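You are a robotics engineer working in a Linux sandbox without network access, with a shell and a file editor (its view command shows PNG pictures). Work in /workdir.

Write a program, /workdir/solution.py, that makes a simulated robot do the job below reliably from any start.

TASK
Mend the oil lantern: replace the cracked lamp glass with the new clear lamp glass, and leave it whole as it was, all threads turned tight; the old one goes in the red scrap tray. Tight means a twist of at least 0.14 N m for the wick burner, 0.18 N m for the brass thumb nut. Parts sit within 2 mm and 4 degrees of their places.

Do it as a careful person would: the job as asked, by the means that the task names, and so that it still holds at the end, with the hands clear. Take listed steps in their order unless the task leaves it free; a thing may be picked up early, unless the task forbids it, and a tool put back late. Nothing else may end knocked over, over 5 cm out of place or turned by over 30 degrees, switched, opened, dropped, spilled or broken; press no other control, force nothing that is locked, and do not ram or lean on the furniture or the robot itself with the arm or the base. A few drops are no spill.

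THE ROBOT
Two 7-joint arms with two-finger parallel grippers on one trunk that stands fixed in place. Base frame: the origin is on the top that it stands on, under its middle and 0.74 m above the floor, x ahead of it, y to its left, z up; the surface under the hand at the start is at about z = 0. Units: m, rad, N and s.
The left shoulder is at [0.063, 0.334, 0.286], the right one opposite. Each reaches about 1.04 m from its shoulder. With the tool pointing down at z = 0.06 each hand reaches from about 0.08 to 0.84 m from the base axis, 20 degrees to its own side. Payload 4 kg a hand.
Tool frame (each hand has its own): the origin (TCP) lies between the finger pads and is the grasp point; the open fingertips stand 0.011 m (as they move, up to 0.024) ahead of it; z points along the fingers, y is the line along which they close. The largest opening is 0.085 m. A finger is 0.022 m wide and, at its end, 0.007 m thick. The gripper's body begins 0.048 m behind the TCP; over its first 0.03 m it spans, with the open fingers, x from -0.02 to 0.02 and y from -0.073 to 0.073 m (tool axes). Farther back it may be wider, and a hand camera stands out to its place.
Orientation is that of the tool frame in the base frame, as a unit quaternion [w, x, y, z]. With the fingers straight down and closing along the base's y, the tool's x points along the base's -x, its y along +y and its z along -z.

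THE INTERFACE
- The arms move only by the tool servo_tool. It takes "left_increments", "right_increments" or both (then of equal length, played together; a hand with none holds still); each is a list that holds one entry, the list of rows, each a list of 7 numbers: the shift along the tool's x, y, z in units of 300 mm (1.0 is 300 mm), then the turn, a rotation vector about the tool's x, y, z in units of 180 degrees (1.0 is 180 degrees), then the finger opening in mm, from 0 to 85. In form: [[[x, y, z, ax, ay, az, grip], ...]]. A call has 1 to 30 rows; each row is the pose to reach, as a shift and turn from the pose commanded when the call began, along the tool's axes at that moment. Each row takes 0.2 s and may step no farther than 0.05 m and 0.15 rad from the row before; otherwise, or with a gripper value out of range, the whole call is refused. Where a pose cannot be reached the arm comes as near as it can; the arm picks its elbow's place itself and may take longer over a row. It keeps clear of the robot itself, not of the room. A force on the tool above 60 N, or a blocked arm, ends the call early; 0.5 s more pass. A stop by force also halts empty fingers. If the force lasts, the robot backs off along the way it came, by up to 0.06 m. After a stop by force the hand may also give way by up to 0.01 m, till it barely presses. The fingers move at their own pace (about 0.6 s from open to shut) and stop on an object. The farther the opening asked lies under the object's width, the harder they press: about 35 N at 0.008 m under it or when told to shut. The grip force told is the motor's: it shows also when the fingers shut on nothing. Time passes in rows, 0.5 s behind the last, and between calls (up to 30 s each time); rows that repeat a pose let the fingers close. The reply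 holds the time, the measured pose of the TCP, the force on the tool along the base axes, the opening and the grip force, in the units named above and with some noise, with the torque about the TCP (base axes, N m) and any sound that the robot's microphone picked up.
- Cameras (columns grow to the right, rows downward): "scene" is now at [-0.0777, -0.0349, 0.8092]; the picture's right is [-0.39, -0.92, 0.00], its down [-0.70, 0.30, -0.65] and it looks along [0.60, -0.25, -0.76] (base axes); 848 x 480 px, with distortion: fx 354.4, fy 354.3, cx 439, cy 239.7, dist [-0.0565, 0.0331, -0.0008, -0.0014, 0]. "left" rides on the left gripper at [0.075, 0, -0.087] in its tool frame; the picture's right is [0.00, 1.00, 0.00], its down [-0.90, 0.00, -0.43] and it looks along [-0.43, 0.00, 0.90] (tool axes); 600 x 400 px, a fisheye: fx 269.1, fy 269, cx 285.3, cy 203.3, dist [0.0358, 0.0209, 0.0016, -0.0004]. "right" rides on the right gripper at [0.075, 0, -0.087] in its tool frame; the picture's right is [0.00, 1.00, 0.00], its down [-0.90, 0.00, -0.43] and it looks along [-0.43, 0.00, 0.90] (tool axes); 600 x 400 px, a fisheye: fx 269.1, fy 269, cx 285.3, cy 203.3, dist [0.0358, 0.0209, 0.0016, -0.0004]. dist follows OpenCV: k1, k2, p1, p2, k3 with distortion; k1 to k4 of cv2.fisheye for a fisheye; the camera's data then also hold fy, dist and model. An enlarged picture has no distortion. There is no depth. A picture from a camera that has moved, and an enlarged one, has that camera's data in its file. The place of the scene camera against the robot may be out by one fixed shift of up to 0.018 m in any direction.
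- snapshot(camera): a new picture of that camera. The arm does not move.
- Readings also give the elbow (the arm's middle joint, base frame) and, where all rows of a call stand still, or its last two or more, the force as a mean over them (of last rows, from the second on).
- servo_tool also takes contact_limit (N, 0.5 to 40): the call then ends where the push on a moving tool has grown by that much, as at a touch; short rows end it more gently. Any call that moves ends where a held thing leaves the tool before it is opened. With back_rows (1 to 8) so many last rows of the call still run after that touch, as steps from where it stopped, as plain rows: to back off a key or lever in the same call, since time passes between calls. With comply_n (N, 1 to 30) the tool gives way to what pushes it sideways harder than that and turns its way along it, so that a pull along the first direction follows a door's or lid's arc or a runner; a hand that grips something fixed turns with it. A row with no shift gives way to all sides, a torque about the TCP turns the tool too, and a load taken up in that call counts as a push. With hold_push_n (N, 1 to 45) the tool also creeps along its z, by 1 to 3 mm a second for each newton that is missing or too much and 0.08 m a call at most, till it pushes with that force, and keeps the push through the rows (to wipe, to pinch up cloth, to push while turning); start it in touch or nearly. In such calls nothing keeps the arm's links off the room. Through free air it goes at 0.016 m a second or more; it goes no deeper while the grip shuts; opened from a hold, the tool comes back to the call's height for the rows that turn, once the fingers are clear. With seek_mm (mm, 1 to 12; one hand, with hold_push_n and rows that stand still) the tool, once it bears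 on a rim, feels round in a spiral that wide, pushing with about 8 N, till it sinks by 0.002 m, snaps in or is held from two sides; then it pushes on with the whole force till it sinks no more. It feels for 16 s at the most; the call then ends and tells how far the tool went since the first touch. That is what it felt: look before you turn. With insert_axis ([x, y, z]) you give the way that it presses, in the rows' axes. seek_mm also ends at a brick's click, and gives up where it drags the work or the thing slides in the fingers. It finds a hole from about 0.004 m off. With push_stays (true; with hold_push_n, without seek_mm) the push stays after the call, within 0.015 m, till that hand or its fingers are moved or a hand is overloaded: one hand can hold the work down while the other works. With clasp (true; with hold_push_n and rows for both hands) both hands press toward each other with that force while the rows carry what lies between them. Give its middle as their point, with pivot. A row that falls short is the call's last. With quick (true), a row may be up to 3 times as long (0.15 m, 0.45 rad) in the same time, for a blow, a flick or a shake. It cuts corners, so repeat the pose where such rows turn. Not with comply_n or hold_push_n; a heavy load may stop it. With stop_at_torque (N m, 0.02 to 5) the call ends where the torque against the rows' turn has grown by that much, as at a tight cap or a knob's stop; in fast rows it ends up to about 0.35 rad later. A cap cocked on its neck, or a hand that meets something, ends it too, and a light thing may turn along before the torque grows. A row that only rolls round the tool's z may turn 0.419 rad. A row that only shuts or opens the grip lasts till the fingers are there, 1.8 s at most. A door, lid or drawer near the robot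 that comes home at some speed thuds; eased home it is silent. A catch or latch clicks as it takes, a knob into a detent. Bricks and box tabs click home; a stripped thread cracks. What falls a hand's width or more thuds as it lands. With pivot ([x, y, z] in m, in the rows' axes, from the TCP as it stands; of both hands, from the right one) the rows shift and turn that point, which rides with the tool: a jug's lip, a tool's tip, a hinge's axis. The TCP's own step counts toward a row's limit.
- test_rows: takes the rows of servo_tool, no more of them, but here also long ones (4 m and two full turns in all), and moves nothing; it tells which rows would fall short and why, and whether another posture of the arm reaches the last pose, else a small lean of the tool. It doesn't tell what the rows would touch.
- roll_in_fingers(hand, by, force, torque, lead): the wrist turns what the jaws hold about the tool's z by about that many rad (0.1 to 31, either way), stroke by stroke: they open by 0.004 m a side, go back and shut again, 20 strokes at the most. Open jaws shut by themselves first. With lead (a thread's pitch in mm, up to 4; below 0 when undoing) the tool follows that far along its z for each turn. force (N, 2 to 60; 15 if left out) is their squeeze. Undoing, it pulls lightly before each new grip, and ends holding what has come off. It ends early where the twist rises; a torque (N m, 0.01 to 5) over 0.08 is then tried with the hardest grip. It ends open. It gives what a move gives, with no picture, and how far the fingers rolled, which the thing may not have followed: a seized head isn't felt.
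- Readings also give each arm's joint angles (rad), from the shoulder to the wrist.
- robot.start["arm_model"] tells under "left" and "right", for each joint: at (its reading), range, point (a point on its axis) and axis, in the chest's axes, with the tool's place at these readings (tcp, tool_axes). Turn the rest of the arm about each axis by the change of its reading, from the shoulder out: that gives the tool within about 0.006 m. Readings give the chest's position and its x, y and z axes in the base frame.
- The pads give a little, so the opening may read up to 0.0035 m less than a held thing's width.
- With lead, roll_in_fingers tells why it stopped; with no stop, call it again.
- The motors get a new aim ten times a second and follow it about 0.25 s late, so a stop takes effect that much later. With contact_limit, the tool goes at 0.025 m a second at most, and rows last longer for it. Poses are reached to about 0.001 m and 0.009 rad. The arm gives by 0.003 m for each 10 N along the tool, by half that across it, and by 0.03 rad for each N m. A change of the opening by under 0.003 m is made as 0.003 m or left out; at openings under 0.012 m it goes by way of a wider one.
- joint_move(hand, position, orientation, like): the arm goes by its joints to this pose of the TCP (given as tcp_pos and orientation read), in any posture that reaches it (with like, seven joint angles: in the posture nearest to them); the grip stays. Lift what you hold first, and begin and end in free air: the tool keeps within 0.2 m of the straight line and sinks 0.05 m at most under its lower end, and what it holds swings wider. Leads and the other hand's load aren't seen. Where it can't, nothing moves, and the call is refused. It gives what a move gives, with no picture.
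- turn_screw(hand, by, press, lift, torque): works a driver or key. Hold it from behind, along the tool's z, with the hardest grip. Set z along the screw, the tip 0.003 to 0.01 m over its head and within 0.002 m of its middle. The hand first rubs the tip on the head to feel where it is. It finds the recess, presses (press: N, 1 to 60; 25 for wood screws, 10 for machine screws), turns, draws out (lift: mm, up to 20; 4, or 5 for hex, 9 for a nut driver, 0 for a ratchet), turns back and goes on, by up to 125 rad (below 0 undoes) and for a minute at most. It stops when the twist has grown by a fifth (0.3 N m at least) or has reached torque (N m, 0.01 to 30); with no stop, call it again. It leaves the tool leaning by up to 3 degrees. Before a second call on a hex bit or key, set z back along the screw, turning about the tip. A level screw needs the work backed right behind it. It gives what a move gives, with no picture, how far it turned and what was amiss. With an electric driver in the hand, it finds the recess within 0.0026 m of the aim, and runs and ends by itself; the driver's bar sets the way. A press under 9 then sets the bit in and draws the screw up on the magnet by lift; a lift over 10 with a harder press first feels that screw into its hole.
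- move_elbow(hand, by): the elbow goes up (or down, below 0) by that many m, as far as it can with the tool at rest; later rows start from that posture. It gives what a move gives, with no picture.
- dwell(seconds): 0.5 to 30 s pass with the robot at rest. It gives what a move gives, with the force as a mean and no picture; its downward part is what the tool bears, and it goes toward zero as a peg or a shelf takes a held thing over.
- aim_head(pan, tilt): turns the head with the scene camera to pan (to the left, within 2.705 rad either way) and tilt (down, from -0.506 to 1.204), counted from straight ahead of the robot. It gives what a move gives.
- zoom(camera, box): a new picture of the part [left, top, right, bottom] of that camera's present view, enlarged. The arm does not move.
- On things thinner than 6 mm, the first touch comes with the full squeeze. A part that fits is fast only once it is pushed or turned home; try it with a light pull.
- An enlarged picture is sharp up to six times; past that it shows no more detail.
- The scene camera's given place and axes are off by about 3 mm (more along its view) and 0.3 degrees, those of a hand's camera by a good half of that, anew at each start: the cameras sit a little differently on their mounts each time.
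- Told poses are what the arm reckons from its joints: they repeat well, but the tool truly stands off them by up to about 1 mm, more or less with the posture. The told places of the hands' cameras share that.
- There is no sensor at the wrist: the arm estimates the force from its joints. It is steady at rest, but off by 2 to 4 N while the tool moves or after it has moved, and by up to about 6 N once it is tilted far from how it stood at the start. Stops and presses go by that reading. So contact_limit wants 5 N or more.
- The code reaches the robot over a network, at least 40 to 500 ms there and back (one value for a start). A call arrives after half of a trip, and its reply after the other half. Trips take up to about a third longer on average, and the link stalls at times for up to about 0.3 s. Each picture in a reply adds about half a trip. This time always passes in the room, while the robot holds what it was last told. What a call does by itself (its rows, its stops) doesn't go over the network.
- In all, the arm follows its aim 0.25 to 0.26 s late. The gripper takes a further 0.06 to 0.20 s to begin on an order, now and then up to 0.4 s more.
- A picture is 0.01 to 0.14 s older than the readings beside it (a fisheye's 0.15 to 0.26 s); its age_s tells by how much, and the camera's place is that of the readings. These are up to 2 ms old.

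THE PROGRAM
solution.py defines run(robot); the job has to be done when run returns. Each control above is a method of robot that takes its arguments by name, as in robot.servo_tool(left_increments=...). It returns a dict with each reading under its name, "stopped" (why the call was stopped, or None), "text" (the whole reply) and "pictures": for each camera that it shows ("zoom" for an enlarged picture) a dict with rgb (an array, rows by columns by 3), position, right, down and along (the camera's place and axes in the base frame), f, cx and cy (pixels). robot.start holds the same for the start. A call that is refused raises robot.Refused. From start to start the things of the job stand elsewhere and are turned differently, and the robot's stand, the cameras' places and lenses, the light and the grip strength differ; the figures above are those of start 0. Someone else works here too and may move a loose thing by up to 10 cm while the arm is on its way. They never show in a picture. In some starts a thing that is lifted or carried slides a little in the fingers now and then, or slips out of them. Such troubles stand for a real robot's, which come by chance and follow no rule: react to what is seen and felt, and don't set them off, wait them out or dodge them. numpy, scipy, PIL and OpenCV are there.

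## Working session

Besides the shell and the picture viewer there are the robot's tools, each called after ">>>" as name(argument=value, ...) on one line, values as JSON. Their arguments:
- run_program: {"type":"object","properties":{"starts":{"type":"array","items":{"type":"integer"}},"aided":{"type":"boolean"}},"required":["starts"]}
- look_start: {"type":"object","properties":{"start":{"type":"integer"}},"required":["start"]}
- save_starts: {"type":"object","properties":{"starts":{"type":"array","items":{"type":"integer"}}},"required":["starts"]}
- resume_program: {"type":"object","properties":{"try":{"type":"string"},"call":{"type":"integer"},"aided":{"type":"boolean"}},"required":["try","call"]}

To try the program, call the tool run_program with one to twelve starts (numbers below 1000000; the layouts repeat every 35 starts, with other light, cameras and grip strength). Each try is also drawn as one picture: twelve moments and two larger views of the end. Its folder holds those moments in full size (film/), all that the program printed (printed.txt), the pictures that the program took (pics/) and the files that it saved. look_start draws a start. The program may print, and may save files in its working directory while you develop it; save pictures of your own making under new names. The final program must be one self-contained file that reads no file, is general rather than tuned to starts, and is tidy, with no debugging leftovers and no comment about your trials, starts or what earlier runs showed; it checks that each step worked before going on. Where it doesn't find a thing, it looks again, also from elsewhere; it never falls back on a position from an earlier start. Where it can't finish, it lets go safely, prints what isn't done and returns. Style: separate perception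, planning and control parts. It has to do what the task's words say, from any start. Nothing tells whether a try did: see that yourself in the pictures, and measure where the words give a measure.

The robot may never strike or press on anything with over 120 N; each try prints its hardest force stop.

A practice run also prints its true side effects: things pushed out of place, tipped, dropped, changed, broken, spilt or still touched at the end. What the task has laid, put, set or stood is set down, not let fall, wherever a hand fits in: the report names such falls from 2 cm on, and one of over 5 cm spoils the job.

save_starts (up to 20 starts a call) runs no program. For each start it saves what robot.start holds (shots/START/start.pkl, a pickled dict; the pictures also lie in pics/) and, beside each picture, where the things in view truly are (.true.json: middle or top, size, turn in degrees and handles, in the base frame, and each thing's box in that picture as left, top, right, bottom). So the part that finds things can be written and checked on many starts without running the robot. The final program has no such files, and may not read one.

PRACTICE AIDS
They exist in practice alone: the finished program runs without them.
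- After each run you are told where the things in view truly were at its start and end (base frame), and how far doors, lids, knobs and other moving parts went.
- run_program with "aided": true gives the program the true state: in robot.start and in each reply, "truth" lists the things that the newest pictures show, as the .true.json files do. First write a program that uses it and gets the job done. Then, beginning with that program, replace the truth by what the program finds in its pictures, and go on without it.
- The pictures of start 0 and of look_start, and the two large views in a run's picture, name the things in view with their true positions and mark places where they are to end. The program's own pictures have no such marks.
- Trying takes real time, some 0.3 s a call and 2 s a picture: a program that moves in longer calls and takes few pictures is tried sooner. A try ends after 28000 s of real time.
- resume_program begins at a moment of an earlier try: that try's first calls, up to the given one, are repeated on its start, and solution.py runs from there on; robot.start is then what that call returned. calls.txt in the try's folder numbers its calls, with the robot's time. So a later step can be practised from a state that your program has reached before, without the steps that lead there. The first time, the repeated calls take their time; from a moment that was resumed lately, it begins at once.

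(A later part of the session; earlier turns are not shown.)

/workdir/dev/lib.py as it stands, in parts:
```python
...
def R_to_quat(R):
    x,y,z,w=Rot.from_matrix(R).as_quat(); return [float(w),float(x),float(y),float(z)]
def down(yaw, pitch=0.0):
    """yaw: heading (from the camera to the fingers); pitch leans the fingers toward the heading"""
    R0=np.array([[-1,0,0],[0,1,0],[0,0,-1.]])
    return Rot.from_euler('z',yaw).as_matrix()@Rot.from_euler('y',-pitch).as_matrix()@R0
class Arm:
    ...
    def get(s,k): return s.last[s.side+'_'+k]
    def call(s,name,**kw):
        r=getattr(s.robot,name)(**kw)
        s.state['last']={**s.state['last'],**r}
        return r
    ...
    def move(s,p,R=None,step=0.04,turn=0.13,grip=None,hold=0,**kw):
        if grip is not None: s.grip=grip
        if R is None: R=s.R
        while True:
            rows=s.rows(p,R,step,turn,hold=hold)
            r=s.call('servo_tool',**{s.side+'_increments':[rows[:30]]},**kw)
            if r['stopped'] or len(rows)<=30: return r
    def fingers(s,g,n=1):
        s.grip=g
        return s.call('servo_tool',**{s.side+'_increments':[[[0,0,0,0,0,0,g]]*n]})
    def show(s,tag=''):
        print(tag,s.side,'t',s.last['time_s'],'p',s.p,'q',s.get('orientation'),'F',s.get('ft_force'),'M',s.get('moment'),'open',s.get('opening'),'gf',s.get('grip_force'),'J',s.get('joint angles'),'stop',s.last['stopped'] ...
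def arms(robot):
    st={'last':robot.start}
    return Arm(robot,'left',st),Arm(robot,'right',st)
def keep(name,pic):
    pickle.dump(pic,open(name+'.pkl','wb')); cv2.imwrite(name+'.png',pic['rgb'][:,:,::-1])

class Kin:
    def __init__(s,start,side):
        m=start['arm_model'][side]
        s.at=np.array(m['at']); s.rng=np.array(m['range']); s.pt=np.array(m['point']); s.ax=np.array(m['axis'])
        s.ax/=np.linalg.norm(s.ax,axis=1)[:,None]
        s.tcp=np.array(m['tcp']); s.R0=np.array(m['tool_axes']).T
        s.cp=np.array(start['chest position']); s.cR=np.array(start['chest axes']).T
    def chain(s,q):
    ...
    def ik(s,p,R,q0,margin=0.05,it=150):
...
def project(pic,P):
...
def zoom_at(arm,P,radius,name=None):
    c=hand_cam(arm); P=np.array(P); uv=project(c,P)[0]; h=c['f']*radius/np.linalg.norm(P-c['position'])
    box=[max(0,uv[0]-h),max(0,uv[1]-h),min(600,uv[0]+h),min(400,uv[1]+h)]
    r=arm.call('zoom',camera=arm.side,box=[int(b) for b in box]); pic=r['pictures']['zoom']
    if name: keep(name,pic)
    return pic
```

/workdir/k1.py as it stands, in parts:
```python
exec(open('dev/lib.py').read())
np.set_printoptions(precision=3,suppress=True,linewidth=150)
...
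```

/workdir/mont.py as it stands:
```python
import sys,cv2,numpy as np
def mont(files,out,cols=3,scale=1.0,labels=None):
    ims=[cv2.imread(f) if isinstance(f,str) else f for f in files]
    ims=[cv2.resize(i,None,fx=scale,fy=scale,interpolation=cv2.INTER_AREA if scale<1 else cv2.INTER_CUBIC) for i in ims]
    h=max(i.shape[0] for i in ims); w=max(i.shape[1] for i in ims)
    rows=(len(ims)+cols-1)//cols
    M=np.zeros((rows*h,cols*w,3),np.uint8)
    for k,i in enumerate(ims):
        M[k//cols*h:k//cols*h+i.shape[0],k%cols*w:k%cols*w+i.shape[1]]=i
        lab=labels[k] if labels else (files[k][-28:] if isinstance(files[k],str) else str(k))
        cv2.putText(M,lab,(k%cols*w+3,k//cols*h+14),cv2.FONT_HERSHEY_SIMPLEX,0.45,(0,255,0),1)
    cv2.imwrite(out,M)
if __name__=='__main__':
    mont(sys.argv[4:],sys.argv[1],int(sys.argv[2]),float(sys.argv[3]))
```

View /workdir/v/m.png

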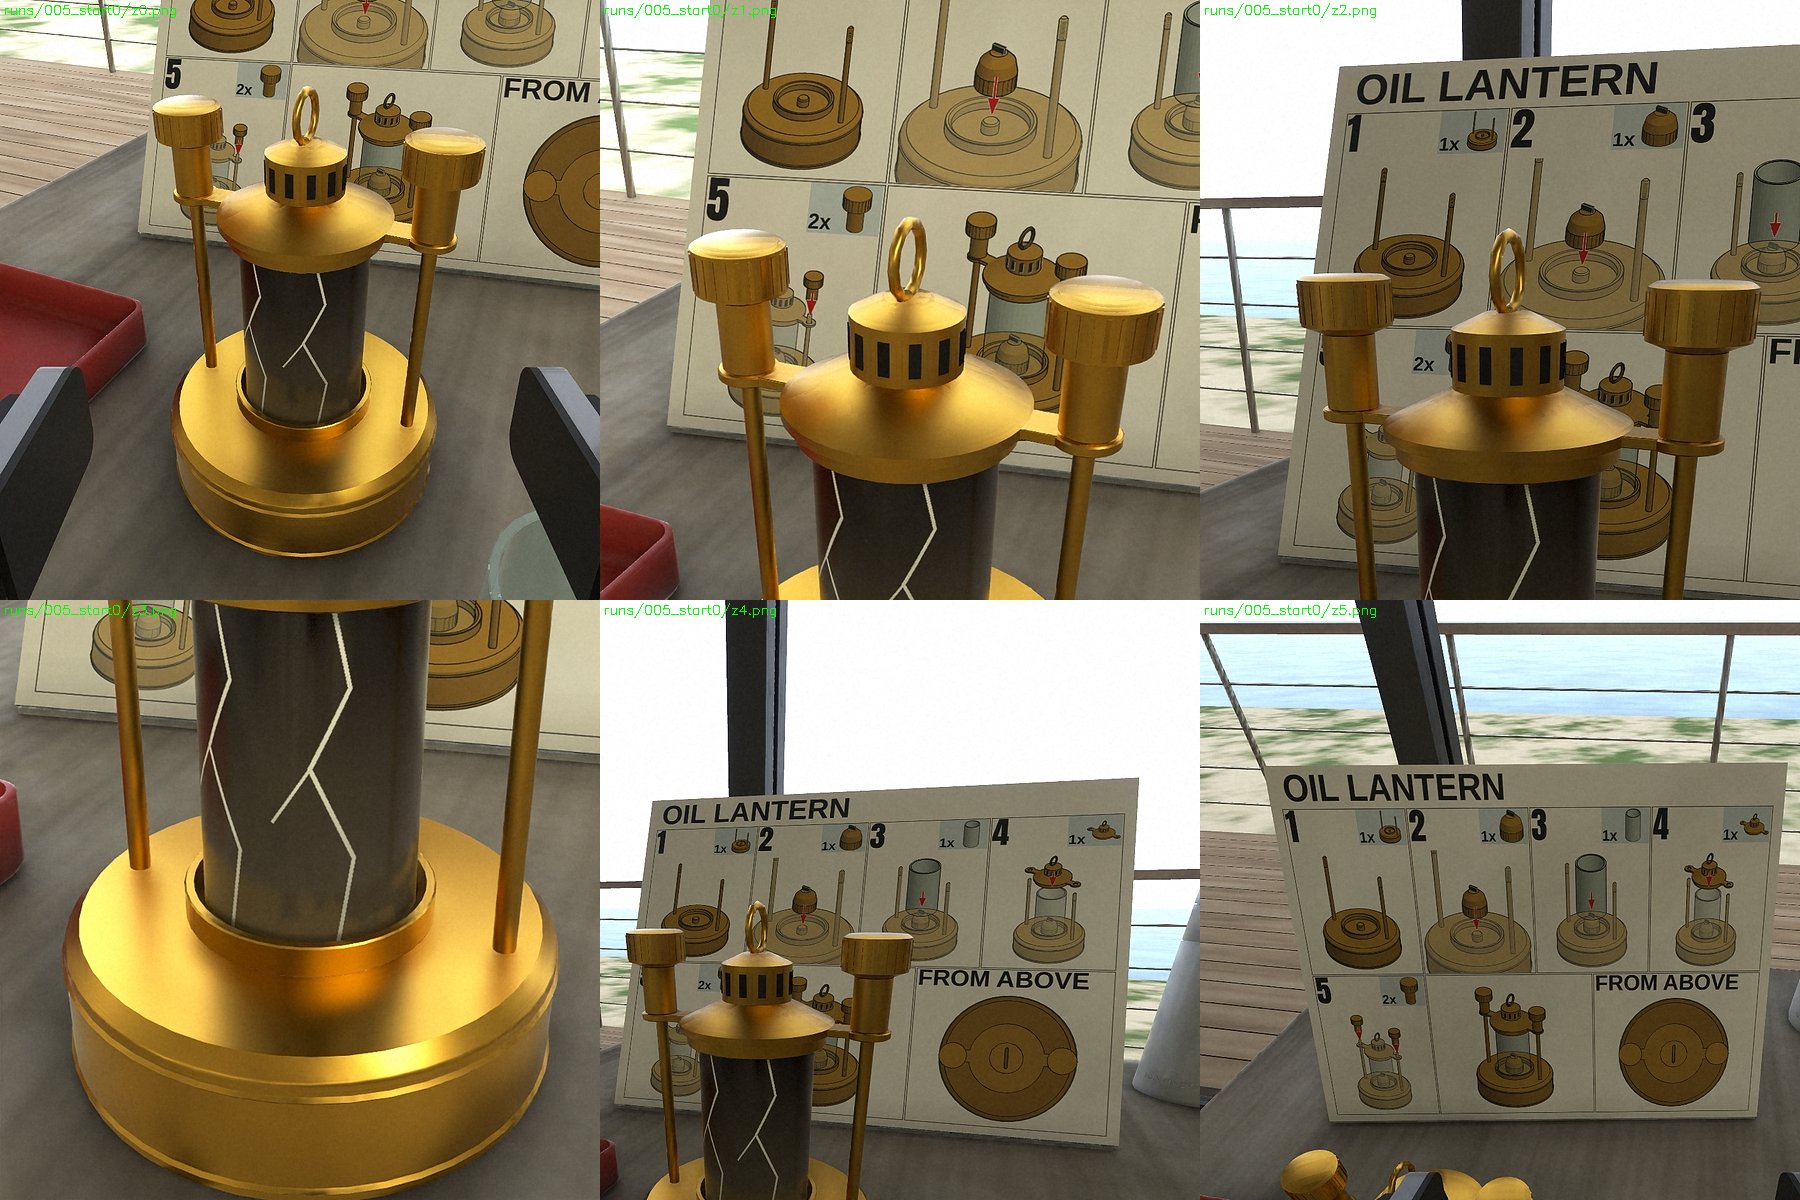

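```bash
cd /workdir; cat > rect.py <<'E'
exec(open('dev/lib.py').read())
def rectify(pic,C,z0,z1,w,ppm=10000,axis=None,grid=0.005):
    d=np.array(C[:2])-pic['position'][:2]; d/=np.linalg.norm(d)
    e=np.array([d[1],-d[0],0]) if axis is None else np.array(axis)
    xs=np.arange(-w,w,1/ppm); zs=np.arange(z1,z0,-1/ppm)
    X,Z=np.meshgrid(xs,zs)
    P=np.array([C[0],C[1],0])+X[...,None]*e+Z[...,None]*np.array([0,0,1])
    uv=project(pic,P.reshape(-1,3)).reshape(*X.shape,2).astype(np.float32)
    im=cv2.remap(pic['rgb'][:,:,::-1].copy(),uv[...,0],uv[...,1],cv2.INTER_CUBIC)
    for x in np.arange(-np.floor(w/grid)*grid,w,grid):
        c=int(round((x+w)*ppm)); im[::4,c:c+1]=(0,255,0); cv2.putText(im,f'{x*1000:.0f}',(c-8,10),0,0.35,(255,255,255),1)
    for z in np.arange(np.ceil(z0/grid)*grid,z1,grid):
        r=int(round((z1-z)*ppm)); im[r:r+1,::4]=(0,255,0); cv2.putText(im,f'{z*1000:.0f}',(0,r),0,0.35,(255,255,255),1)
    return im
if __name__=='__main__':
    C=[0.5586,-0.2616]
    pic=pickle.load(open('runs/005_start0/z2.pkl','rb')); print(pic['position'])
    cv2.imwrite('v/m.png',rectify(pic,C,0.105,0.185,0.07,12000,axis=[-.7071,.7071,0]))
    pic=pickle.load(open('runs/005_start0/z3.pkl','rb'))
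    cv2.imwrite('v/m2.png',rectify(pic,C,-0.01,0.07,0.07,10000,axis=[-.7071,.7071,0]))
E
python3 rect.py
```

```text
[ 0.6442 -0.0595  0.1766]
```

View /workdir/v/m.png

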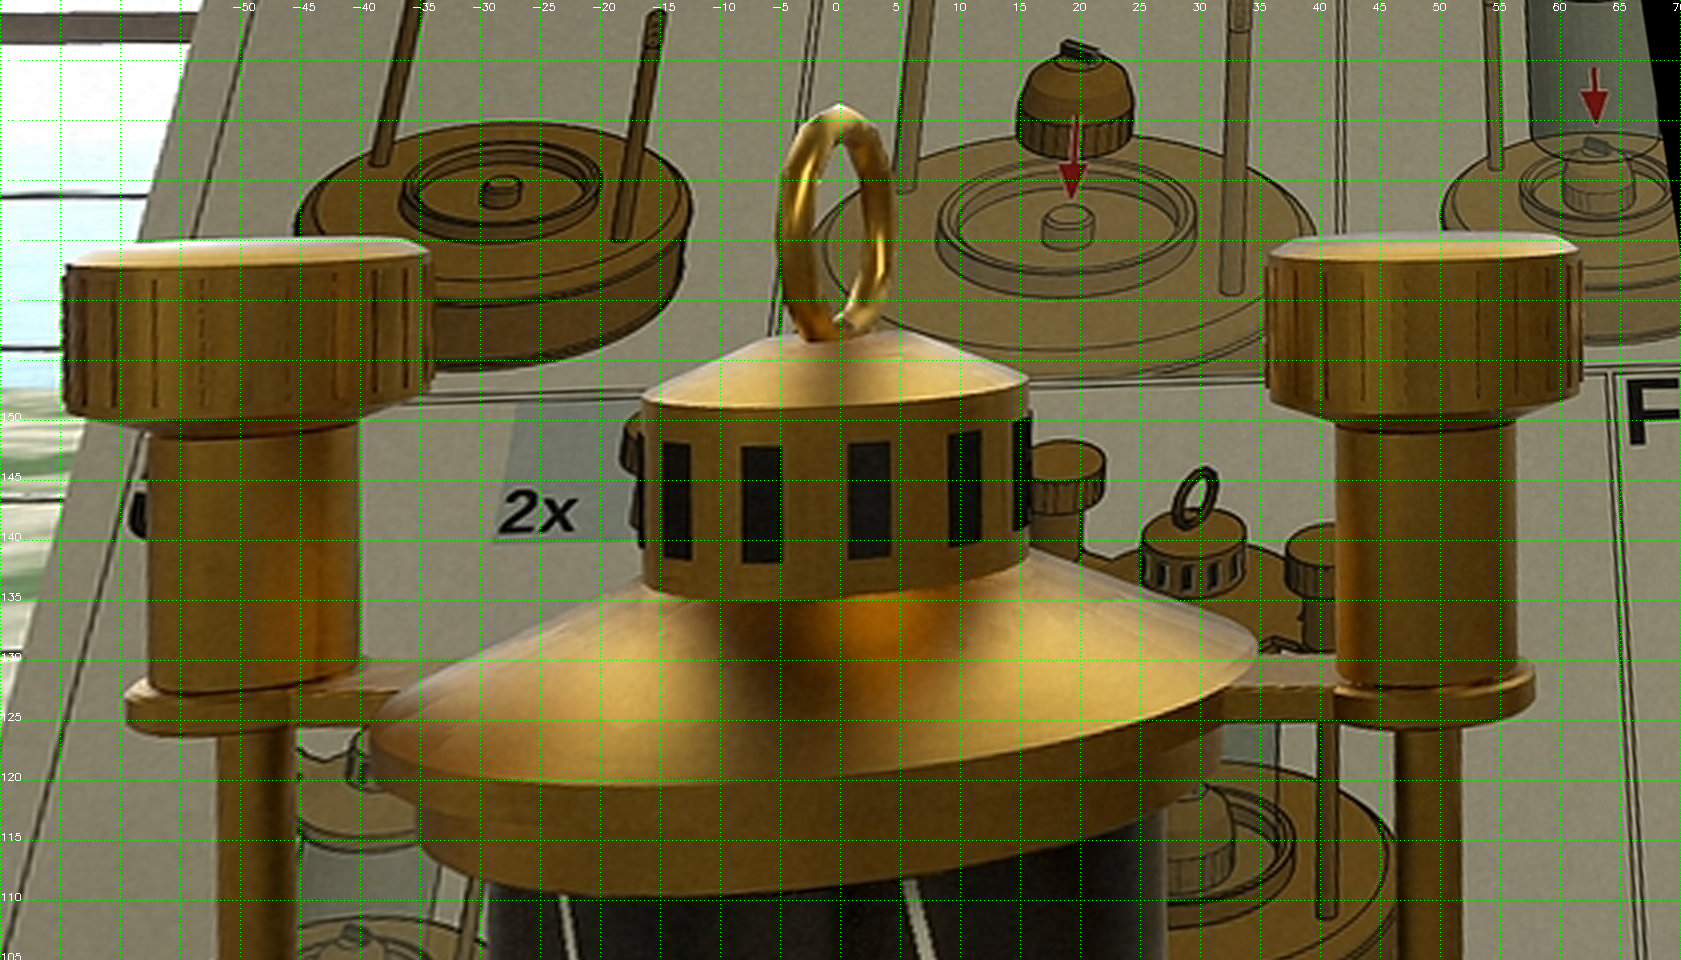

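```bash
cd /workdir; cat >> dev/lib.py <<'E'
def truth(arm,names=('nut','hood','tank','glass'),cam='scene'):
    r=arm.call('snapshot',camera=cam)
    t=r.get('truth',[])
    if isinstance(t,dict): t=t.get('things',t)
    print('  truth:',[(x['name'][-10:],x.get('centre'),x['yaw'],x.get('tilt')) for x in t if any(n in x['name'] for n in names)])
    return t
def extra(r):
    std=('time_s','left_','right_','chest','head pan')
    print('  >>',r['stopped'],'|',[l for l in r['text'].split('\n') if not l.startswith(std)])
E
cat > dev/e1.py <<'E'
def run(robot):
    L,R=arms(robot); rad=np.radians
    C=np.array([0.5586,-0.2616,0]); u=np.array([.7071,-.7071,0])
    A=C-0.049*u; B=C+0.049*u
    K=Kin(robot.start,'right')
    q=K.ik(np.array([0.48,-0.28,0.40]),down(rad(135)),[0.2,0.3,0.1,1.5,0,1.3,-0.9]); print(q)
    r=R.call('joint_move',hand='right',position=[0.48,-0.28,0.40],orientation=R_to_quat(down(rad(135))),like=[float(x) for x in q]); extra(r); R.show()
    R.move(A+[0,0,0.24],down(rad(135)),grip=45); R.show()
    keep('r0',R.call('snapshot',camera='right')['pictures']['right'])
    zoom_at(R,C+[0,0,0.15],0.08,'z0')
    R.move(A+[0,0,0.165],down(rad(135)),step=0.02,hold=1); R.show()
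    R.move(A+[0,0,0.165],down(rad(135)),step=0.02,hold=1); R.show()
    keep('r1',R.call('snapshot',camera='right')['pictures']['right'])
    truth(R)
    R.fingers(10); R.show()
    keep('r2',R.call('snapshot',camera='right')['pictures']['right'])
    for k in range(6):
        r=R.move(A+[0,0,0.165],down(rad(135+3*(k+1))),turn=0.02,hold=2); R.show(); extra(r)
        truth(R)
    for k in range(3):
        r=R.move(A+[0,0,0.165],down(rad(153+20*(k+1))),turn=0.1,hold=2); R.show(); extra(r)
        truth(R)
E
cat dev/lib.py dev/e1.py > solution.py
```

```text
(no output)
```

>>> run_program(starts=[0], aided=true)

```text
start 0: the program ran to its end; ended at 31 s after 28 calls; force stops 0; side effects: ln tank was pushed out of place; ln nut1 is still touched; picture: runs/006_start0/film.png
truly, at the start (base frame, m): clear lamp glass middle [0.542, -0.116, 0.045], turned 154.0 degrees; lantern hood middle [0.559, -0.262, 0.149], turned 135.0 degrees; brass thumb nut middle [0.593, -0.296, 0.147], turned 135.0 degrees; brass thumb nut middle [0.524, -0.227, 0.147], turned 135.0 degrees; cracked lamp glass middle [0.559, -0.262, 0.081], turned 135.0 degrees; red scrap tray top [0.707, -0.382, 0.004], turned 135.0 degrees; lantern leaflet middle [0.372, -0.468, 0.133], turned 145.0 degrees; notched end panel middle [0.258, 0.039, 0.092], turned 135.0 degrees; notched end panel middle [0.216, -0.003, 0.092], turned 135.0 degrees; lantern tank middle [0.559, -0.262, 0.071], turned 135.0 degrees; clear wide panel middle [0.131, -0.088, 0.092], turned 135.0 degrees; clear wide panel middle [0.173, -0.046, 0.092], turned 135.0 degrees
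truly, at the end (base frame, m): clear lamp glass middle [0.542, -0.116, 0.045], turned 154.0 degrees; lantern hood middle [0.568, -0.2, 0.151], turned -152.0 degrees; brass thumb nut middle [0.611, -0.176, 0.151], turned -152.0 degrees; brass thumb nut middle [0.525, -0.223, 0.147], turned -149.0 degrees; cracked lamp glass middle [0.57, -0.198, 0.083], turned -152.0 degrees; red scrap tray top [0.707, -0.382, 0.004], turned 135.0 degrees; lantern tank middle [0.571, -0.198, 0.073], turned -152.0 degrees; red scrap tray middle [0.707, -0.382, 0.015], turned 135.0 degrees; lantern leaflet middle [0.372, -0.468, 0.133], turned 145.0 degrees; notched end panel middle [0.258, 0.039, 0.092], turned 135.0 degrees; notched end panel middle [0.216, -0.003, 0.092], turned 135.0 degrees; clear wide panel middle [0.173, -0.046, 0.092], turned 135.0 degrees; clear wide panel middle [0.131, -0.088, 0.092], turned 135.0 degrees
.525, -0.227, 0.147], 148.0, 2), ('lamp glass', [0.567, -0.256, 0.083], 146.0, 2), ('ntern tank', [0.567, -0.257, 0.073], 146.0, 2)]
 right t 25.7 p [ 0.5246 -0.2268  0.1652] q [-0.001, 0.973, -0.232, -0.001] F [1.2, -3.4, 0.4] M [-0.44, -0.2, -0.22] open 0.0252 gf 35.1 J [0.208, 0.534, -0.009, 1.621, 0.0, 0.988, -0.682] stop None
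  >> None | ["right joints allow a turn about the tool's z of: [3.316, -4.712]"]
  truth: [('lamp glass', [0.542, -0.116, 0.045], 154.0, 0), ('ntern hood', [0.568, -0.252, 0.151], 149.0, 2), (' thumb nut', [0.61, -0.277, 0.151], 149.0, 2), (' thumb nut', [0.526, -0.227, 0.147], 152.0, 2), ('lamp glass', [0.569, -0.254, 0.083], 149.0, 2), ('ntern tank', [0.569, -0.254, 0.073], 149.0, 2)]
 right t 27.5 p [ 0.5243 -0.2259  0.165 ] q [-0.004, 0.998, -0.06, 0.002] F [1.5, -1.4, -0.3] M [-0.53, -0.33, -0.02] open 0.0252 gf 35.3 J [0.148, 0.534, -0.098, 1.627, 0.052, 0.977, -0.384] stop None
  >> None | ["right joints allow a turn about the tool's z of: [3.665, -4.363]"]
  truth: [('lamp glass', [0.542, -0.116, 0.045], 154.0, 0), ('ntern hood', [0.574, -0.235, 0.152], 169.0, 3), (' thumb nut', [0.622, -0.244, 0.152], 169.0, 3), (' thumb nut', [0.526, -0.225, 0.147], 171.0, 3), ('lamp glass', [0.577, -0.236, 0.084], 169.0, 3), ('ntern tank', [0.577, -0.236, 0.074], 169.0, 3)]
 right t 29.3 p [ 0.5237 -0.2246  0.1654] q [-0.004, 0.993, 0.116, 0.001] F [2.8, -0.1, 0.0] M [0.12, 0.0, -0.03] open 0.0252 gf 35.3 J [0.094, 0.541, -0.187, 1.623, 0.108, 0.983, -0.082] stop None
  >> None | ["right joints allow a turn about the tool's z of: [4.014, -4.014]"]
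  truth: [('lamp glass', [0.542, -0.116, 0.045], 154.0, 0), ('ntern hood', [0.573, -0.216, 0.152], -171.0, 3), (' thumb nut', [0.622, -0.208, 0.152], -171.0, 3), (' thumb nut', [0.525, -0.223, 0.147], -168.0, 3), ('lamp glass', [0.577, -0.216, 0.084], -171.0, 3), ('ntern tank', [0.577, -0.216, 0.074], -171.0, 3)]
 right t 31.2 p [ 0.5241 -0.2248  0.1653] q [-0.003, 0.959, 0.282, -0.003] F [2.8, 2.2, 0.4] M [0.21, 0.22, -0.15] open 0.0252 gf 35.0 J [0.04, 0.557, -0.272, 1.609, 0.162, 1.004, 0.211] stop None
  >> None | ["right joints allow a turn about the tool's z of: [4.363, -3.665]"]
  truth: [('lamp glass', [0.542, -0.116, 0.045], 154.0, 0), ('ntern hood', [0.568, -0.2, 0.151], -152.0, 2), (' thumb nut', [0.611, -0.176, 0.151], -152.0, 2), (' thumb nut', [0.525, -0.223, 0.147], -149.0, 2), ('lamp glass', [0.57, -0.198, 0.083], -152.0, 2), ('ntern tank', [0.571, -0.198, 0.073], -152.0, 2)]
```

```bash
cd /workdir; cut -c1-330 runs/006_start0/printed.txt | head -40; D=runs/006_start0; python3 mont.py v/m.png 2 1 $D/r0.png $D/r1.png $D/r2.png $D/z0.png
```

```text
[ 0.18671631  0.26040488  0.10085521  1.25632486 -0.02589951  1.62611716
 -0.87620226]
  >> None | []
 right t 10.0 p [ 0.48   -0.2802  0.4003] q [-0.002, 0.924, -0.384, 0.002] F [-0.8, 1.9, -0.7] M [-0.24, -0.1, 0.14] open 0.0852 gf 0.0 J [0.187, 0.257, 0.103, 1.26, -0.028, 1.621, -0.874] stop None
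 right t 11.6 p [ 0.5229 -0.227   0.2389] q [0.003, 0.924, -0.384, -0.003] F [-0.3, 0.1, -0.2] M [0.06, -0.01, -0.01] open 0.0452 gf 0.1 J [0.267, 0.452, 0.077, 1.497, -0.035, 1.201, -0.974] stop None
 right t 13.3 p [ 0.5245 -0.227   0.1655] q [0.001, 0.925, -0.38, -0.001] F [0.9, 0.7, 0.5] M [-0.09, 0.04, 0.08] open 0.0452 gf 0.0 J [0.264, 0.532, 0.072, 1.621, -0.042, 0.991, -0.956] stop None
 right t 14.3 p [ 0.5236 -0.2265  0.165 ] q [-0.002, 0.924, -0.383, 0.002] F [0.5, 1.1, -0.5] M [-0.13, 0.02, 0.04] open 0.0452 gf 0.0 J [0.264, 0.527, 0.072, 1.635, -0.045, 0.976, -0.962] stop None
  truth: [('lamp glass', [0.542, -0.116, 0.045], 154.0, 0), ('ntern hood', [0.559, -0.262, 0.149], 135.0, 0), (' thumb nut', [0.593, -0.296, 0.147], 135.0, 0), (' thumb nut', [0.524, -0.227, 0.147], 135.0, 0), ('lamp glass', [0.559, -0.262, 0.081], 135.0, 0), ('ntern tank', [0.559, -0.262, 0.071], 135.0, 0)]
 right t 15.6 p [ 0.5236 -0.2265  0.1648] q [-0.002, 0.924, -0.383, 0.002] F [0.4, 1.0, -0.4] M [-0.08, 0.0, 0.05] open 0.0252 gf 34.5 J [0.264, 0.527, 0.072, 1.635, -0.045, 0.976, -0.962] stop None
 right t 17.3 p [ 0.5236 -0.2267  0.1648] q [-0.002, 0.932, -0.363, 0.002] F [-2.3, 1.6, 0.5] M [-0.13, -0.11, -0.15] open 0.0252 gf 34.7 J [0.255, 0.527, 0.061, 1.634, -0.04, 0.977, -0.925] stop None
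  >> None | ["right joints allow a turn about the tool's z of: [2.967, -4.887]"]
  truth: [('lamp glass', [0.542, -0.116, 0.045], 154.0, 0), ('ntern hood', [0.559, -0.262, 0.149], 135.0, 0), (' thumb nut', [0.593, -0.296, 0.147], 135.0, 0), (' thumb nut', [0.524, -0.227, 0.147], 137.0, 0), ('lamp glass', [0.559, -0.262, 0.081], 135.0, 0), ('ntern tank', [0.559, -0.262, 0.071], 135.0, 0)]
 right t 19.1 p [ 0.5245 -0.2294  0.165 ] q [0.002, 0.943, -0.332, -0.001] F [-0.6, -2.1, 0.9] M [-0.06, -0.13, -0.18] open 0.0252 gf 35.6 J [0.243, 0.532, 0.047, 1.623, -0.026, 0.99, -0.866] stop None
  >> None | ["right joints allow a turn about the tool's z of: [3.142, -4.887]"]
  truth: [('lamp glass', [0.542, -0.116, 0.045], 154.0, 0), ('ntern hood', [0.562, -0.262, 0.149], 138.0, 0), (' thumb nut', [0.598, -0.295, 0.148], 138.0, 0), (' thumb nut', [0.525, -0.23, 0.147], 141.0, 0), ('lamp glass', [0.561, -0.263, 0.081], 138.0, 0), ('ntern tank', [0.561, -0.263, 0.071], 138.0, 0)]
 right t 20.8 p [ 0.5249 -0.2283  0.1653] q [0.005, 0.951, -0.31, 0.0] F [-0.1, -3.3, 0.3] M [-0.43, -0.16, -0.19] open 0.0252 gf 34.6 J [0.243, 0.534, 0.037, 1.62, -0.014, 0.993, -0.833] stop None
  >> None | ["right joints allow a turn about the tool's z of: [3.142, -4.887]"]
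  truth: [('lamp glass', [0.542, -0.116, 0.045], 154.0, 0), ('ntern hood', [0.563, -0.26, 0.15], 141.0, 1), (' thumb nut', [0.601, -0.291, 0.149], 141.0, 1), (' thumb nut', [0.526, -0.229, 0.147], 143.0, 1), ('lamp glass', [0.564, -0.261, 0.082], 141.0, 1), ('ntern tank', [0.564, -0.261, 0.072], 141.0, 1)]
 right t 22.4 p [ 0.5241 -0.2269  0.1652] q [0.002, 0.96, -0.282, 0.0] F [0.8, -4.2, 0.3] M [-0.42, 0.1, 0.02] open 0.0252 gf 34.5 J [0.23, 0.534, 0.019, 1.621, -0.009, 0.99, -0.778] stop None
  >> None | ["right joints allow a turn about the tool's z of: [3.142, -4.712]"]
  truth: [('lamp glass', [0.542, -0.116, 0.045], 154.0, 0), ('ntern hood', [0.564, -0.256, 0.151], 144.0, 2), (' thumb nut', [0.604, -0.285, 0.15], 144.0, 2), (' thumb nut', [0.525, -0.227, 0.147], 146.0, 2), ('lamp glass', [0.565, -0.258, 0.083], 144.0, 2), ('ntern tank', [0.565, -0.258, 0.073], 144.0, 2)]
 right t 24.0 p [ 0.5239 -0.2267  0.1652] q [0.0, 0.965, -0.261, 0.001] F [0.3, -4.1, -0.1] M [-0.39, -0.07, -0.12] open 0.0252 gf 35.0 J [0.222, 0.531, 0.009, 1.627, -0.003, 0.983, -0.742] stop None
  >> None | ["right joints allow a turn about the tool's z of: [3.316, -4.712]"]
  truth: [('lamp glass', [0.542, -0.116, 0.045], 154.0, 0), ('ntern hood', [0.565, -0.254, 0.151], 146.0, 2), (' thumb nut', [0.606, -0.282, 0.151], 146.0, 2), (' thumb nut', [0.525, -0.227, 0.147], 148.0, 2), ('lamp glass', [0.567, -0.256, 0.083], 146.0, 2), ('ntern tank', [0.567, -0.257, 0.073], 146.0, 2)]
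 right t 25.7 p [ 0.5246 -0.2268  0.1652] q [-0.001, 0.973, -0.232, -0.001] F [1.2, -3.4, 0.4] M [-0.44, -0.2, -0.22] open 0.0252 gf 35.1 J [0.208, 0.534, -0.009, 1.621, 0.0, 0.988, -0.682] stop None
  >> None | ["right joints allow a turn about the tool's z of: [3.316, -4.712]"]
  truth: [('lamp glass', [0.542, -0.116, 0.045], 154.0, 0), ('ntern hood', [0.568, -0.252, 0.151], 149.0, 2), (' thumb nut', [0.61, -0.277, 0.151], 149.0, 2), (' thumb nut', [0.526, -0.227, 0.147], 152.0, 2), ('lamp glass', [0.569, -0.254, 0.083], 149.0, 2), ('ntern tank', [0.569, -0.254, 0.073], 149.0, 2)]
 right t 27.5 p [ 0.5243 -0.2259  0.165 ] q [-0.004, 0.998, -0.06, 0.002] F [1.5, -1.4, -0.3] M [-0.53, -0.33, -0.02] open 0.0252 gf 35.3 J [0.148, 0.534, -0.098, 1.627, 0.052, 0.977, -0.384] stop None
  >> None | ["right joints allow a turn about the tool's z of: [3.665, -4.363]"]
  truth: [('lamp glass', [0.542, -0.116, 0.045], 154.0, 0), ('ntern hood', [0.574, -0.235, 0.152], 169.0, 3), (' thumb nut', [0.622, -0.244, 0.152], 169.0, 3), (' thumb nut', [0.526, -0.225, 0.147], 171.0, 3), ('lamp glass', [0.577, -0.236, 0.084], 169.0, 3), ('ntern tank', [0.577, -0.236, 0.074], 169.0, 3)]
 right t 29.3 p [ 0.5237 -0.2246  0.1654] q [-0.004, 0.993, 0.116, 0.001] F [2.8, -0.1, 0.0] M [0.12, 0.0, -0.03] open 0.0252 gf 35.3 J [0.094, 0.541, -0.187, 1.623, 0.108, 0.983, -0.082] stop None
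  >> None | ["right joints allow a turn about the tool's z of: [4.014, -4.014]"]
  truth: [('lamp glass', [0.542, -0.116, 0.045], 154.0, 0), ('ntern hood', [0.573, -0.216, 0.152], -171.0, 3), (' thumb nut', [0.622, -0.208, 0.152], -171.0, 3), (' thumb nut', [0.525, -0.223, 0.147], -168.0, 3), ('lamp glass', [0.577, -0.216, 0.084], -171.0, 3), ('ntern tank', [0.577, -0.216, 0.074], -171.0, 3)]
 right t 31.2 p [ 0.5241 -0.2248  0.1653] q [-0.003, 0.959, 0.282, -0.003] F [2.8, 2.2, 0.4] M [0.21, 0.22, -0.15] open 0.0252 gf 35.0 J [0.04, 0.557, -0.272, 1.609, 0.162, 1.004, 0.211] stop None
  >> None | ["right joints allow a turn about the tool's z of: [4.363, -3.665]"]
  truth: [('lamp glass', [0.542, -0.116, 0.045], 154.0, 0), ('ntern hood', [0.568, -0.2, 0.151], -152.0, 2), (' thumb nut', [0.611, -0.176, 0.151], -152.0, 2), (' thumb nut', [0.525, -0.223, 0.147], -149.0, 2), ('lamp glass', [0.57, -0.198, 0.083], -152.0, 2), ('ntern tank', [0.571, -0.198, 0.073], -152.0, 2)]
```

View /workdir/v/m.png

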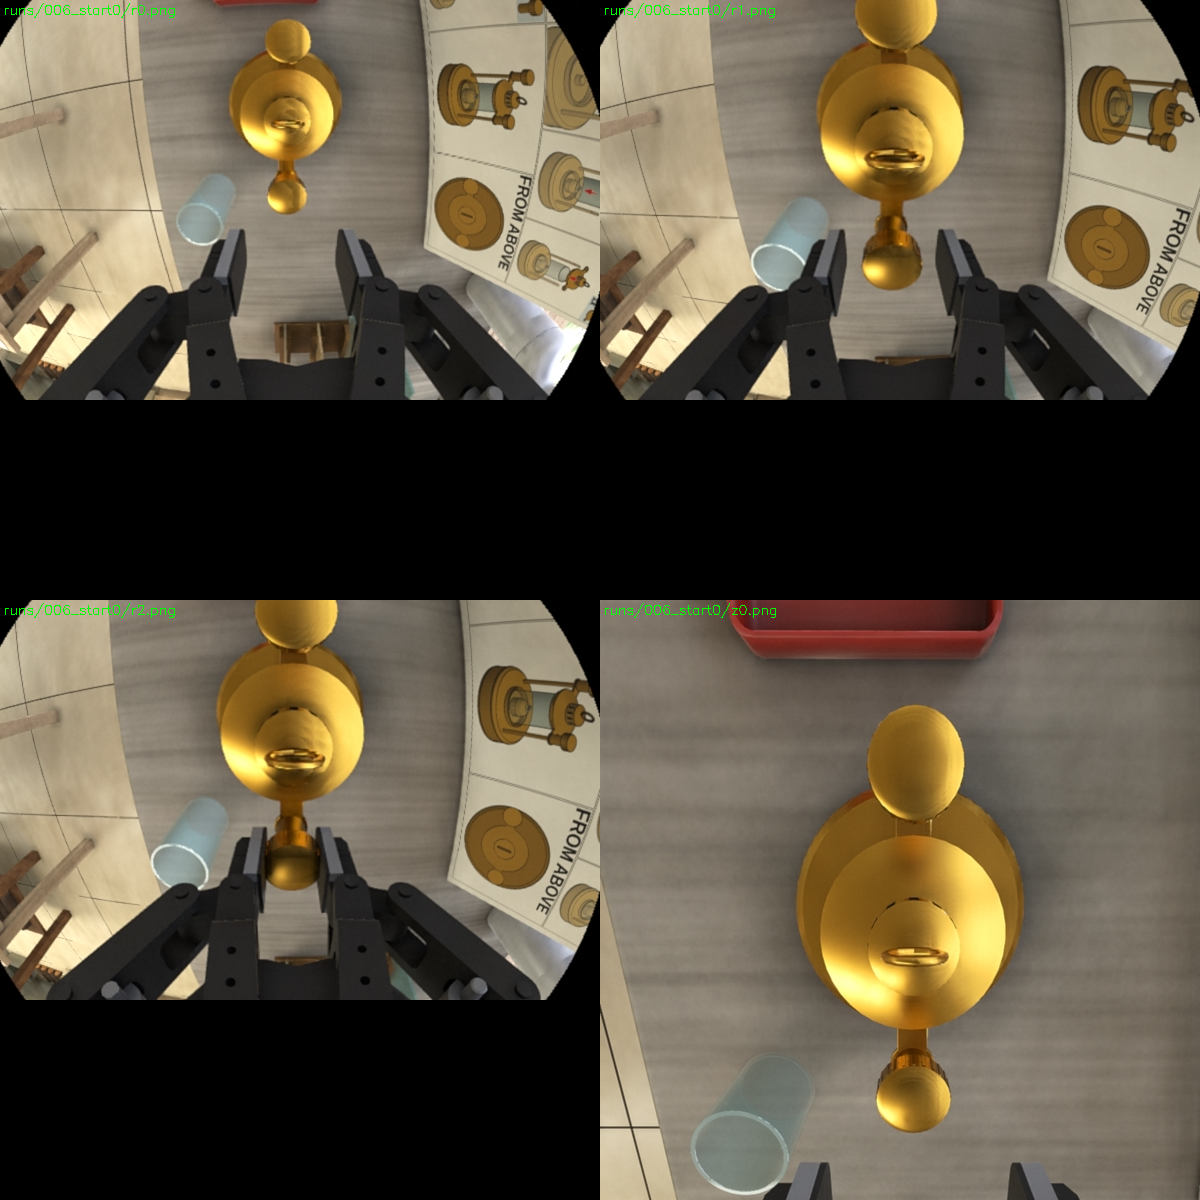

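```bash
cd /workdir; cat >> dev/lib.py <<'E'
def aim(heading,dip,roll=0.0):
    """fingers along heading, dip under the horizontal; roll 0 has the camera on top"""
    z=np.array([np.cos(heading)*np.cos(dip),np.sin(heading)*np.cos(dip),-np.sin(dip)])
    x=np.array([np.cos(heading)*np.sin(dip),np.sin(heading)*np.sin(dip),np.cos(dip)])
    return np.c_[x,np.cross(z,x),z]@Rot.from_euler('z',roll).as_matrix()
def raw(arm,rows,**kw):
    return arm.call('servo_tool',**{arm.side+'_increments':[[[float(x) for x in r] for r in rows]]},**kw)
E
cat > dev/e1.py <<'E'
def run(robot):
    np.set_printoptions(precision=4,suppress=True,linewidth=200)
    L,R=arms(robot); rad=np.radians
    C=np.array([0.5586,-0.2616,0]); u=np.array([.7071,-.7071,0]); v=np.array([.7071,.7071,0])
    A=C-0.049*u; B=C+0.049*u
    R.move([0.48,-0.30,0.36],down(rad(135))); R.show()
    R.move(A+[0,0,0.24],down(rad(135)),grip=45); R.show()
    p0=R.p;R0=R.R
    def rel(tag): print(tag,(R0.T@(R.p-p0))*1000,Rot.from_matrix(R0.T@R.R).as_rotvec()*1000,R.get('ft_force'),R.get('moment'))
    for k in range(2): raw(R,[[0,0,0,0,0,0,45]]*2); rel('zero')
    R.call('dwell',seconds=1); rel('dwell')
    for k in range(4): raw(R,[[0.0005/0.3,0,0,0,0,0,45]]); rel('x+.5')
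    for k in range(4): raw(R,[[-0.0005/0.3,0,0,0,0,0,45]]); rel('x-.5')
    for k in range(4): raw(R,[[0,0.001/0.3,0,0,0,0,45]]*2); rel('y+1')
    for k in range(4): raw(R,[[0,-0.001/0.3,0,0,0,0,45]]*2); rel('y-1')
    for k in range(3):
        raw(R,[[0,0,0.02/0.3,0,0,0,45]]); rel('z+20'); R.call('dwell',seconds=1); rel('dwell')
        raw(R,[[0,0,-0.02/0.3,0,0,0,45]]); rel('z-20'); R.call('dwell',seconds=1); rel('dwell')
    for k in range(3):
        raw(R,[[0,0,0,0,0,0.1,45]]); rel('roll')
    for k in range(3):
        raw(R,[[0,0,0,0,0,-0.1,45]]); rel('-roll')
    RL=aim(rad(-85),rad(35)); contact=C+0.05*v+[0,0,0.036]
    tcp=contact-RL@np.array([-0.011,0,0.024])
    K=Kin(robot.start,'left'); pre=tcp-0.08*RL[:,2]+[0,0,0.1]
    q=K.ik(pre,RL,[0.22, 0.785, -0.037, 1.244, -0.965, 1.166, 1.85]); print(q)
    L.fingers(0)
    r=L.call('joint_move',hand='left',position=[float(x) for x in pre],orientation=R_to_quat(RL),like=[float(x) for x in q]); extra(r); L.show()
    L.move(tcp+[0,0,0.012]-0.03*RL[:,2],RL); L.move(tcp+[0,0,0.012],RL,hold=2); L.show()
    keep('l0',L.call('snapshot',camera='left')['pictures']['left'])
    r=L.move(tcp-[0,0,0.008],RL,step=0.002,contact_limit=8); extra(r); L.show()
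    r=raw(L,[[0,0,0,0,0,0,0]]*5,hold_push_n=15,push_stays=True,insert_axis=[float(x) for x in RL.T@[0,0,-1]]); extra(r); L.show()
    keep('l1',L.call('snapshot',camera='left')['pictures']['left'])
    keep('r0',R.call('snapshot',camera='right')['pictures']['right'])
    keep('s0',R.call('zoom',camera='scene',box=[360,100,560,300])['pictures']['zoom'])
    truth(R)
    R.move(A+[0,0,0.165],down(rad(135)),step=0.02,hold=1); R.show()
    R.move(A+[0,0,0.165],down(rad(135)),step=0.02,hold=1); R.show()
    r=R.call('roll_in_fingers',hand='right',by=-3.0,force=30,lead=-2.0); extra(r); R.show(); L.show()
    truth(R)
    keep('s1',R.call('zoom',camera='scene',box=[360,100,560,300])['pictures']['zoom'])
E
cat dev/lib.py dev/e1.py > solution.py
```

```text
(no output)
```

>>> run_program(starts=[1], aided=true)

```text
start 1: the program ran to its end; ended at 91 s after 55 calls; force stops 0; side effects: ln tank is still touched; picture: runs/007_start1/film.png
truly, at the start (base frame, m): clear lamp glass middle [0.46, -0.139, 0.045], turned 23.0 degrees; lantern hood middle [0.559, -0.262, 0.149], turned 135.0 degrees; brass thumb nut middle [0.593, -0.296, 0.147], turned 135.0 degrees; brass thumb nut middle [0.524, -0.227, 0.147], turned 135.0 degrees; cracked lamp glass middle [0.559, -0.262, 0.081], turned 135.0 degrees; red scrap tray top [0.707, -0.382, 0.004], turned 135.0 degrees; lantern leaflet middle [0.403, -0.427, 0.133], turned 129.0 degrees; notched end panel middle [0.258, 0.039, 0.092], turned 135.0 degrees; notched end panel middle [0.216, -0.003, 0.092], turned 135.0 degrees; lantern tank middle [0.559, -0.262, 0.071], turned 135.0 degrees
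truly, at the end (base frame, m): clear lamp glass middle [0.46, -0.139, 0.045], turned 23.0 degrees; lantern hood middle [0.559, -0.261, 0.149], turned 135.0 degrees; brass thumb nut middle [0.593, -0.296, 0.147], turned 135.0 degrees; brass thumb nut middle [0.524, -0.227, 0.147], turned -53.0 degrees; cracked lamp glass middle [0.559, -0.261, 0.081], turned 135.0 degrees; red scrap tray top [0.707, -0.382, 0.004], turned 135.0 degrees; lantern tank middle [0.559, -0.261, 0.071], turned 135.0 degrees; red scrap tray middle [0.707, -0.382, 0.015], turned 135.0 degrees; lantern leaflet middle [0.403, -0.427, 0.133], turned 129.0 degrees; notched end panel middle [0.258, 0.039, 0.092], turned 135.0 degrees; notched end panel middle [0.216, -0.003, 0.092], turned 135.0 degrees; clear wide panel middle [0.173, -0.046, 0.092], turned 135.0 degrees; clear wide panel middle [0.131, -0.088, 0.092], turned 135.0 degrees
8, 2.122] stop None
  >> stopped in row 10 (left hand): the force on the tool changed by as much as was asked; the commanded pose now lies on the row's line, as far along as the tool got | ["left joints allow a turn about the tool's z of: [2.618, -5.236]", "stopped in row 10 (left hand): the force on the tool changed by as much as was asked; the commanded pose now lies on the row's line, as far along as the tool got"]
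 left t 63.4 p [ 0.5931 -0.2125  0.0586] q [0.313, 0.653, -0.599, 0.341] F [0.3, 0.0, 2.1] M [0.07, -0.22, -0.07] open 0.0 gf 32.6 J [0.382, 1.141, -0.26, 1.29, -1.319, 0.586, 2.164] stop stopped in row 10 (left hand): the force on the tool changed by as much as was asked; the commanded pose now lies on the row's line, as far along as the tool got
  >> None | ["left joints allow a turn about the tool's z of: [2.618, -5.236]"]
 left t 65.1 p [ 0.5936 -0.2129  0.0584] q [0.316, 0.651, -0.596, 0.347] F [-4.0, 4.0, 14.5] M [-0.29, -0.2, 0.06] open 0.0 gf 31.8 J [0.37, 1.148, -0.276, 1.293, -1.335, 0.581, 2.19] stop None
  truth: [('lamp glass', [0.46, -0.139, 0.045], 23.0, 0), ('ntern hood', [0.559, -0.262, 0.149], 135.0, 0), (' thumb nut', [0.593, -0.296, 0.147], 135.0, 0), (' thumb nut', [0.524, -0.227, 0.147], 135.0, 0), ('lamp glass', [0.559, -0.262, 0.081], 135.0, 0), ('ntern tank', [0.559, -0.262, 0.071], 135.0, 0)]
 right t 68.7 p [ 0.5235 -0.2267  0.1651] q [0.001, 0.923, -0.385, -0.001] F [2.2, 2.3, 1.3] M [-0.29, 0.23, 0.09] open 0.0453 gf 0.0 J [0.321, 0.532, 0.159, 1.627, -0.096, 0.993, -0.922] stop None
 right t 70.1 p [ 0.5247 -0.2269  0.165 ] q [0.001, 0.925, -0.381, -0.001] F [1.0, 2.3, 0.7] M [-0.42, 0.12, 0.04] open 0.0453 gf 0.1 J [0.319, 0.536, 0.157, 1.625, -0.094, 0.993, -0.915] stop None
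  >> None | ['fingers rolled: -3.002', 'strokes: 3']
 right t 89.8 p [ 0.5238 -0.2267  0.1661] q [0.002, 0.452, 0.892, 0.002] F [1.5, 1.4, 0.5] M [-0.32, 0.16, 0.08] open 0.0375 gf 0.0 J [-0.169, 0.613, -0.609, 1.613, 0.393, 1.035, 1.648] stop None
 left t 89.8 p [ 0.5936 -0.2131  0.0584] q [0.316, 0.651, -0.596, 0.347] F [-3.6, 3.3, 14.5] M [-0.28, -0.2, 0.09] open 0.0 gf 31.7 J [0.37, 1.15, -0.276, 1.292, -1.335, 0.581, 2.19] stop None
  truth: [('lamp glass', [0.46, -0.139, 0.045], 23.0, 0), ('ntern hood', [0.559, -0.261, 0.149], 135.0, 0), (' thumb nut', [0.593, -0.296, 0.147], 135.0, 0), (' thumb nut', [0.524, -0.227, 0.147], -53.0, 0), ('lamp glass', [0.559, -0.261, 0.081], 135.0, 0), ('ntern tank', [0.559, -0.261, 0.071], 135.0, 0)]
```

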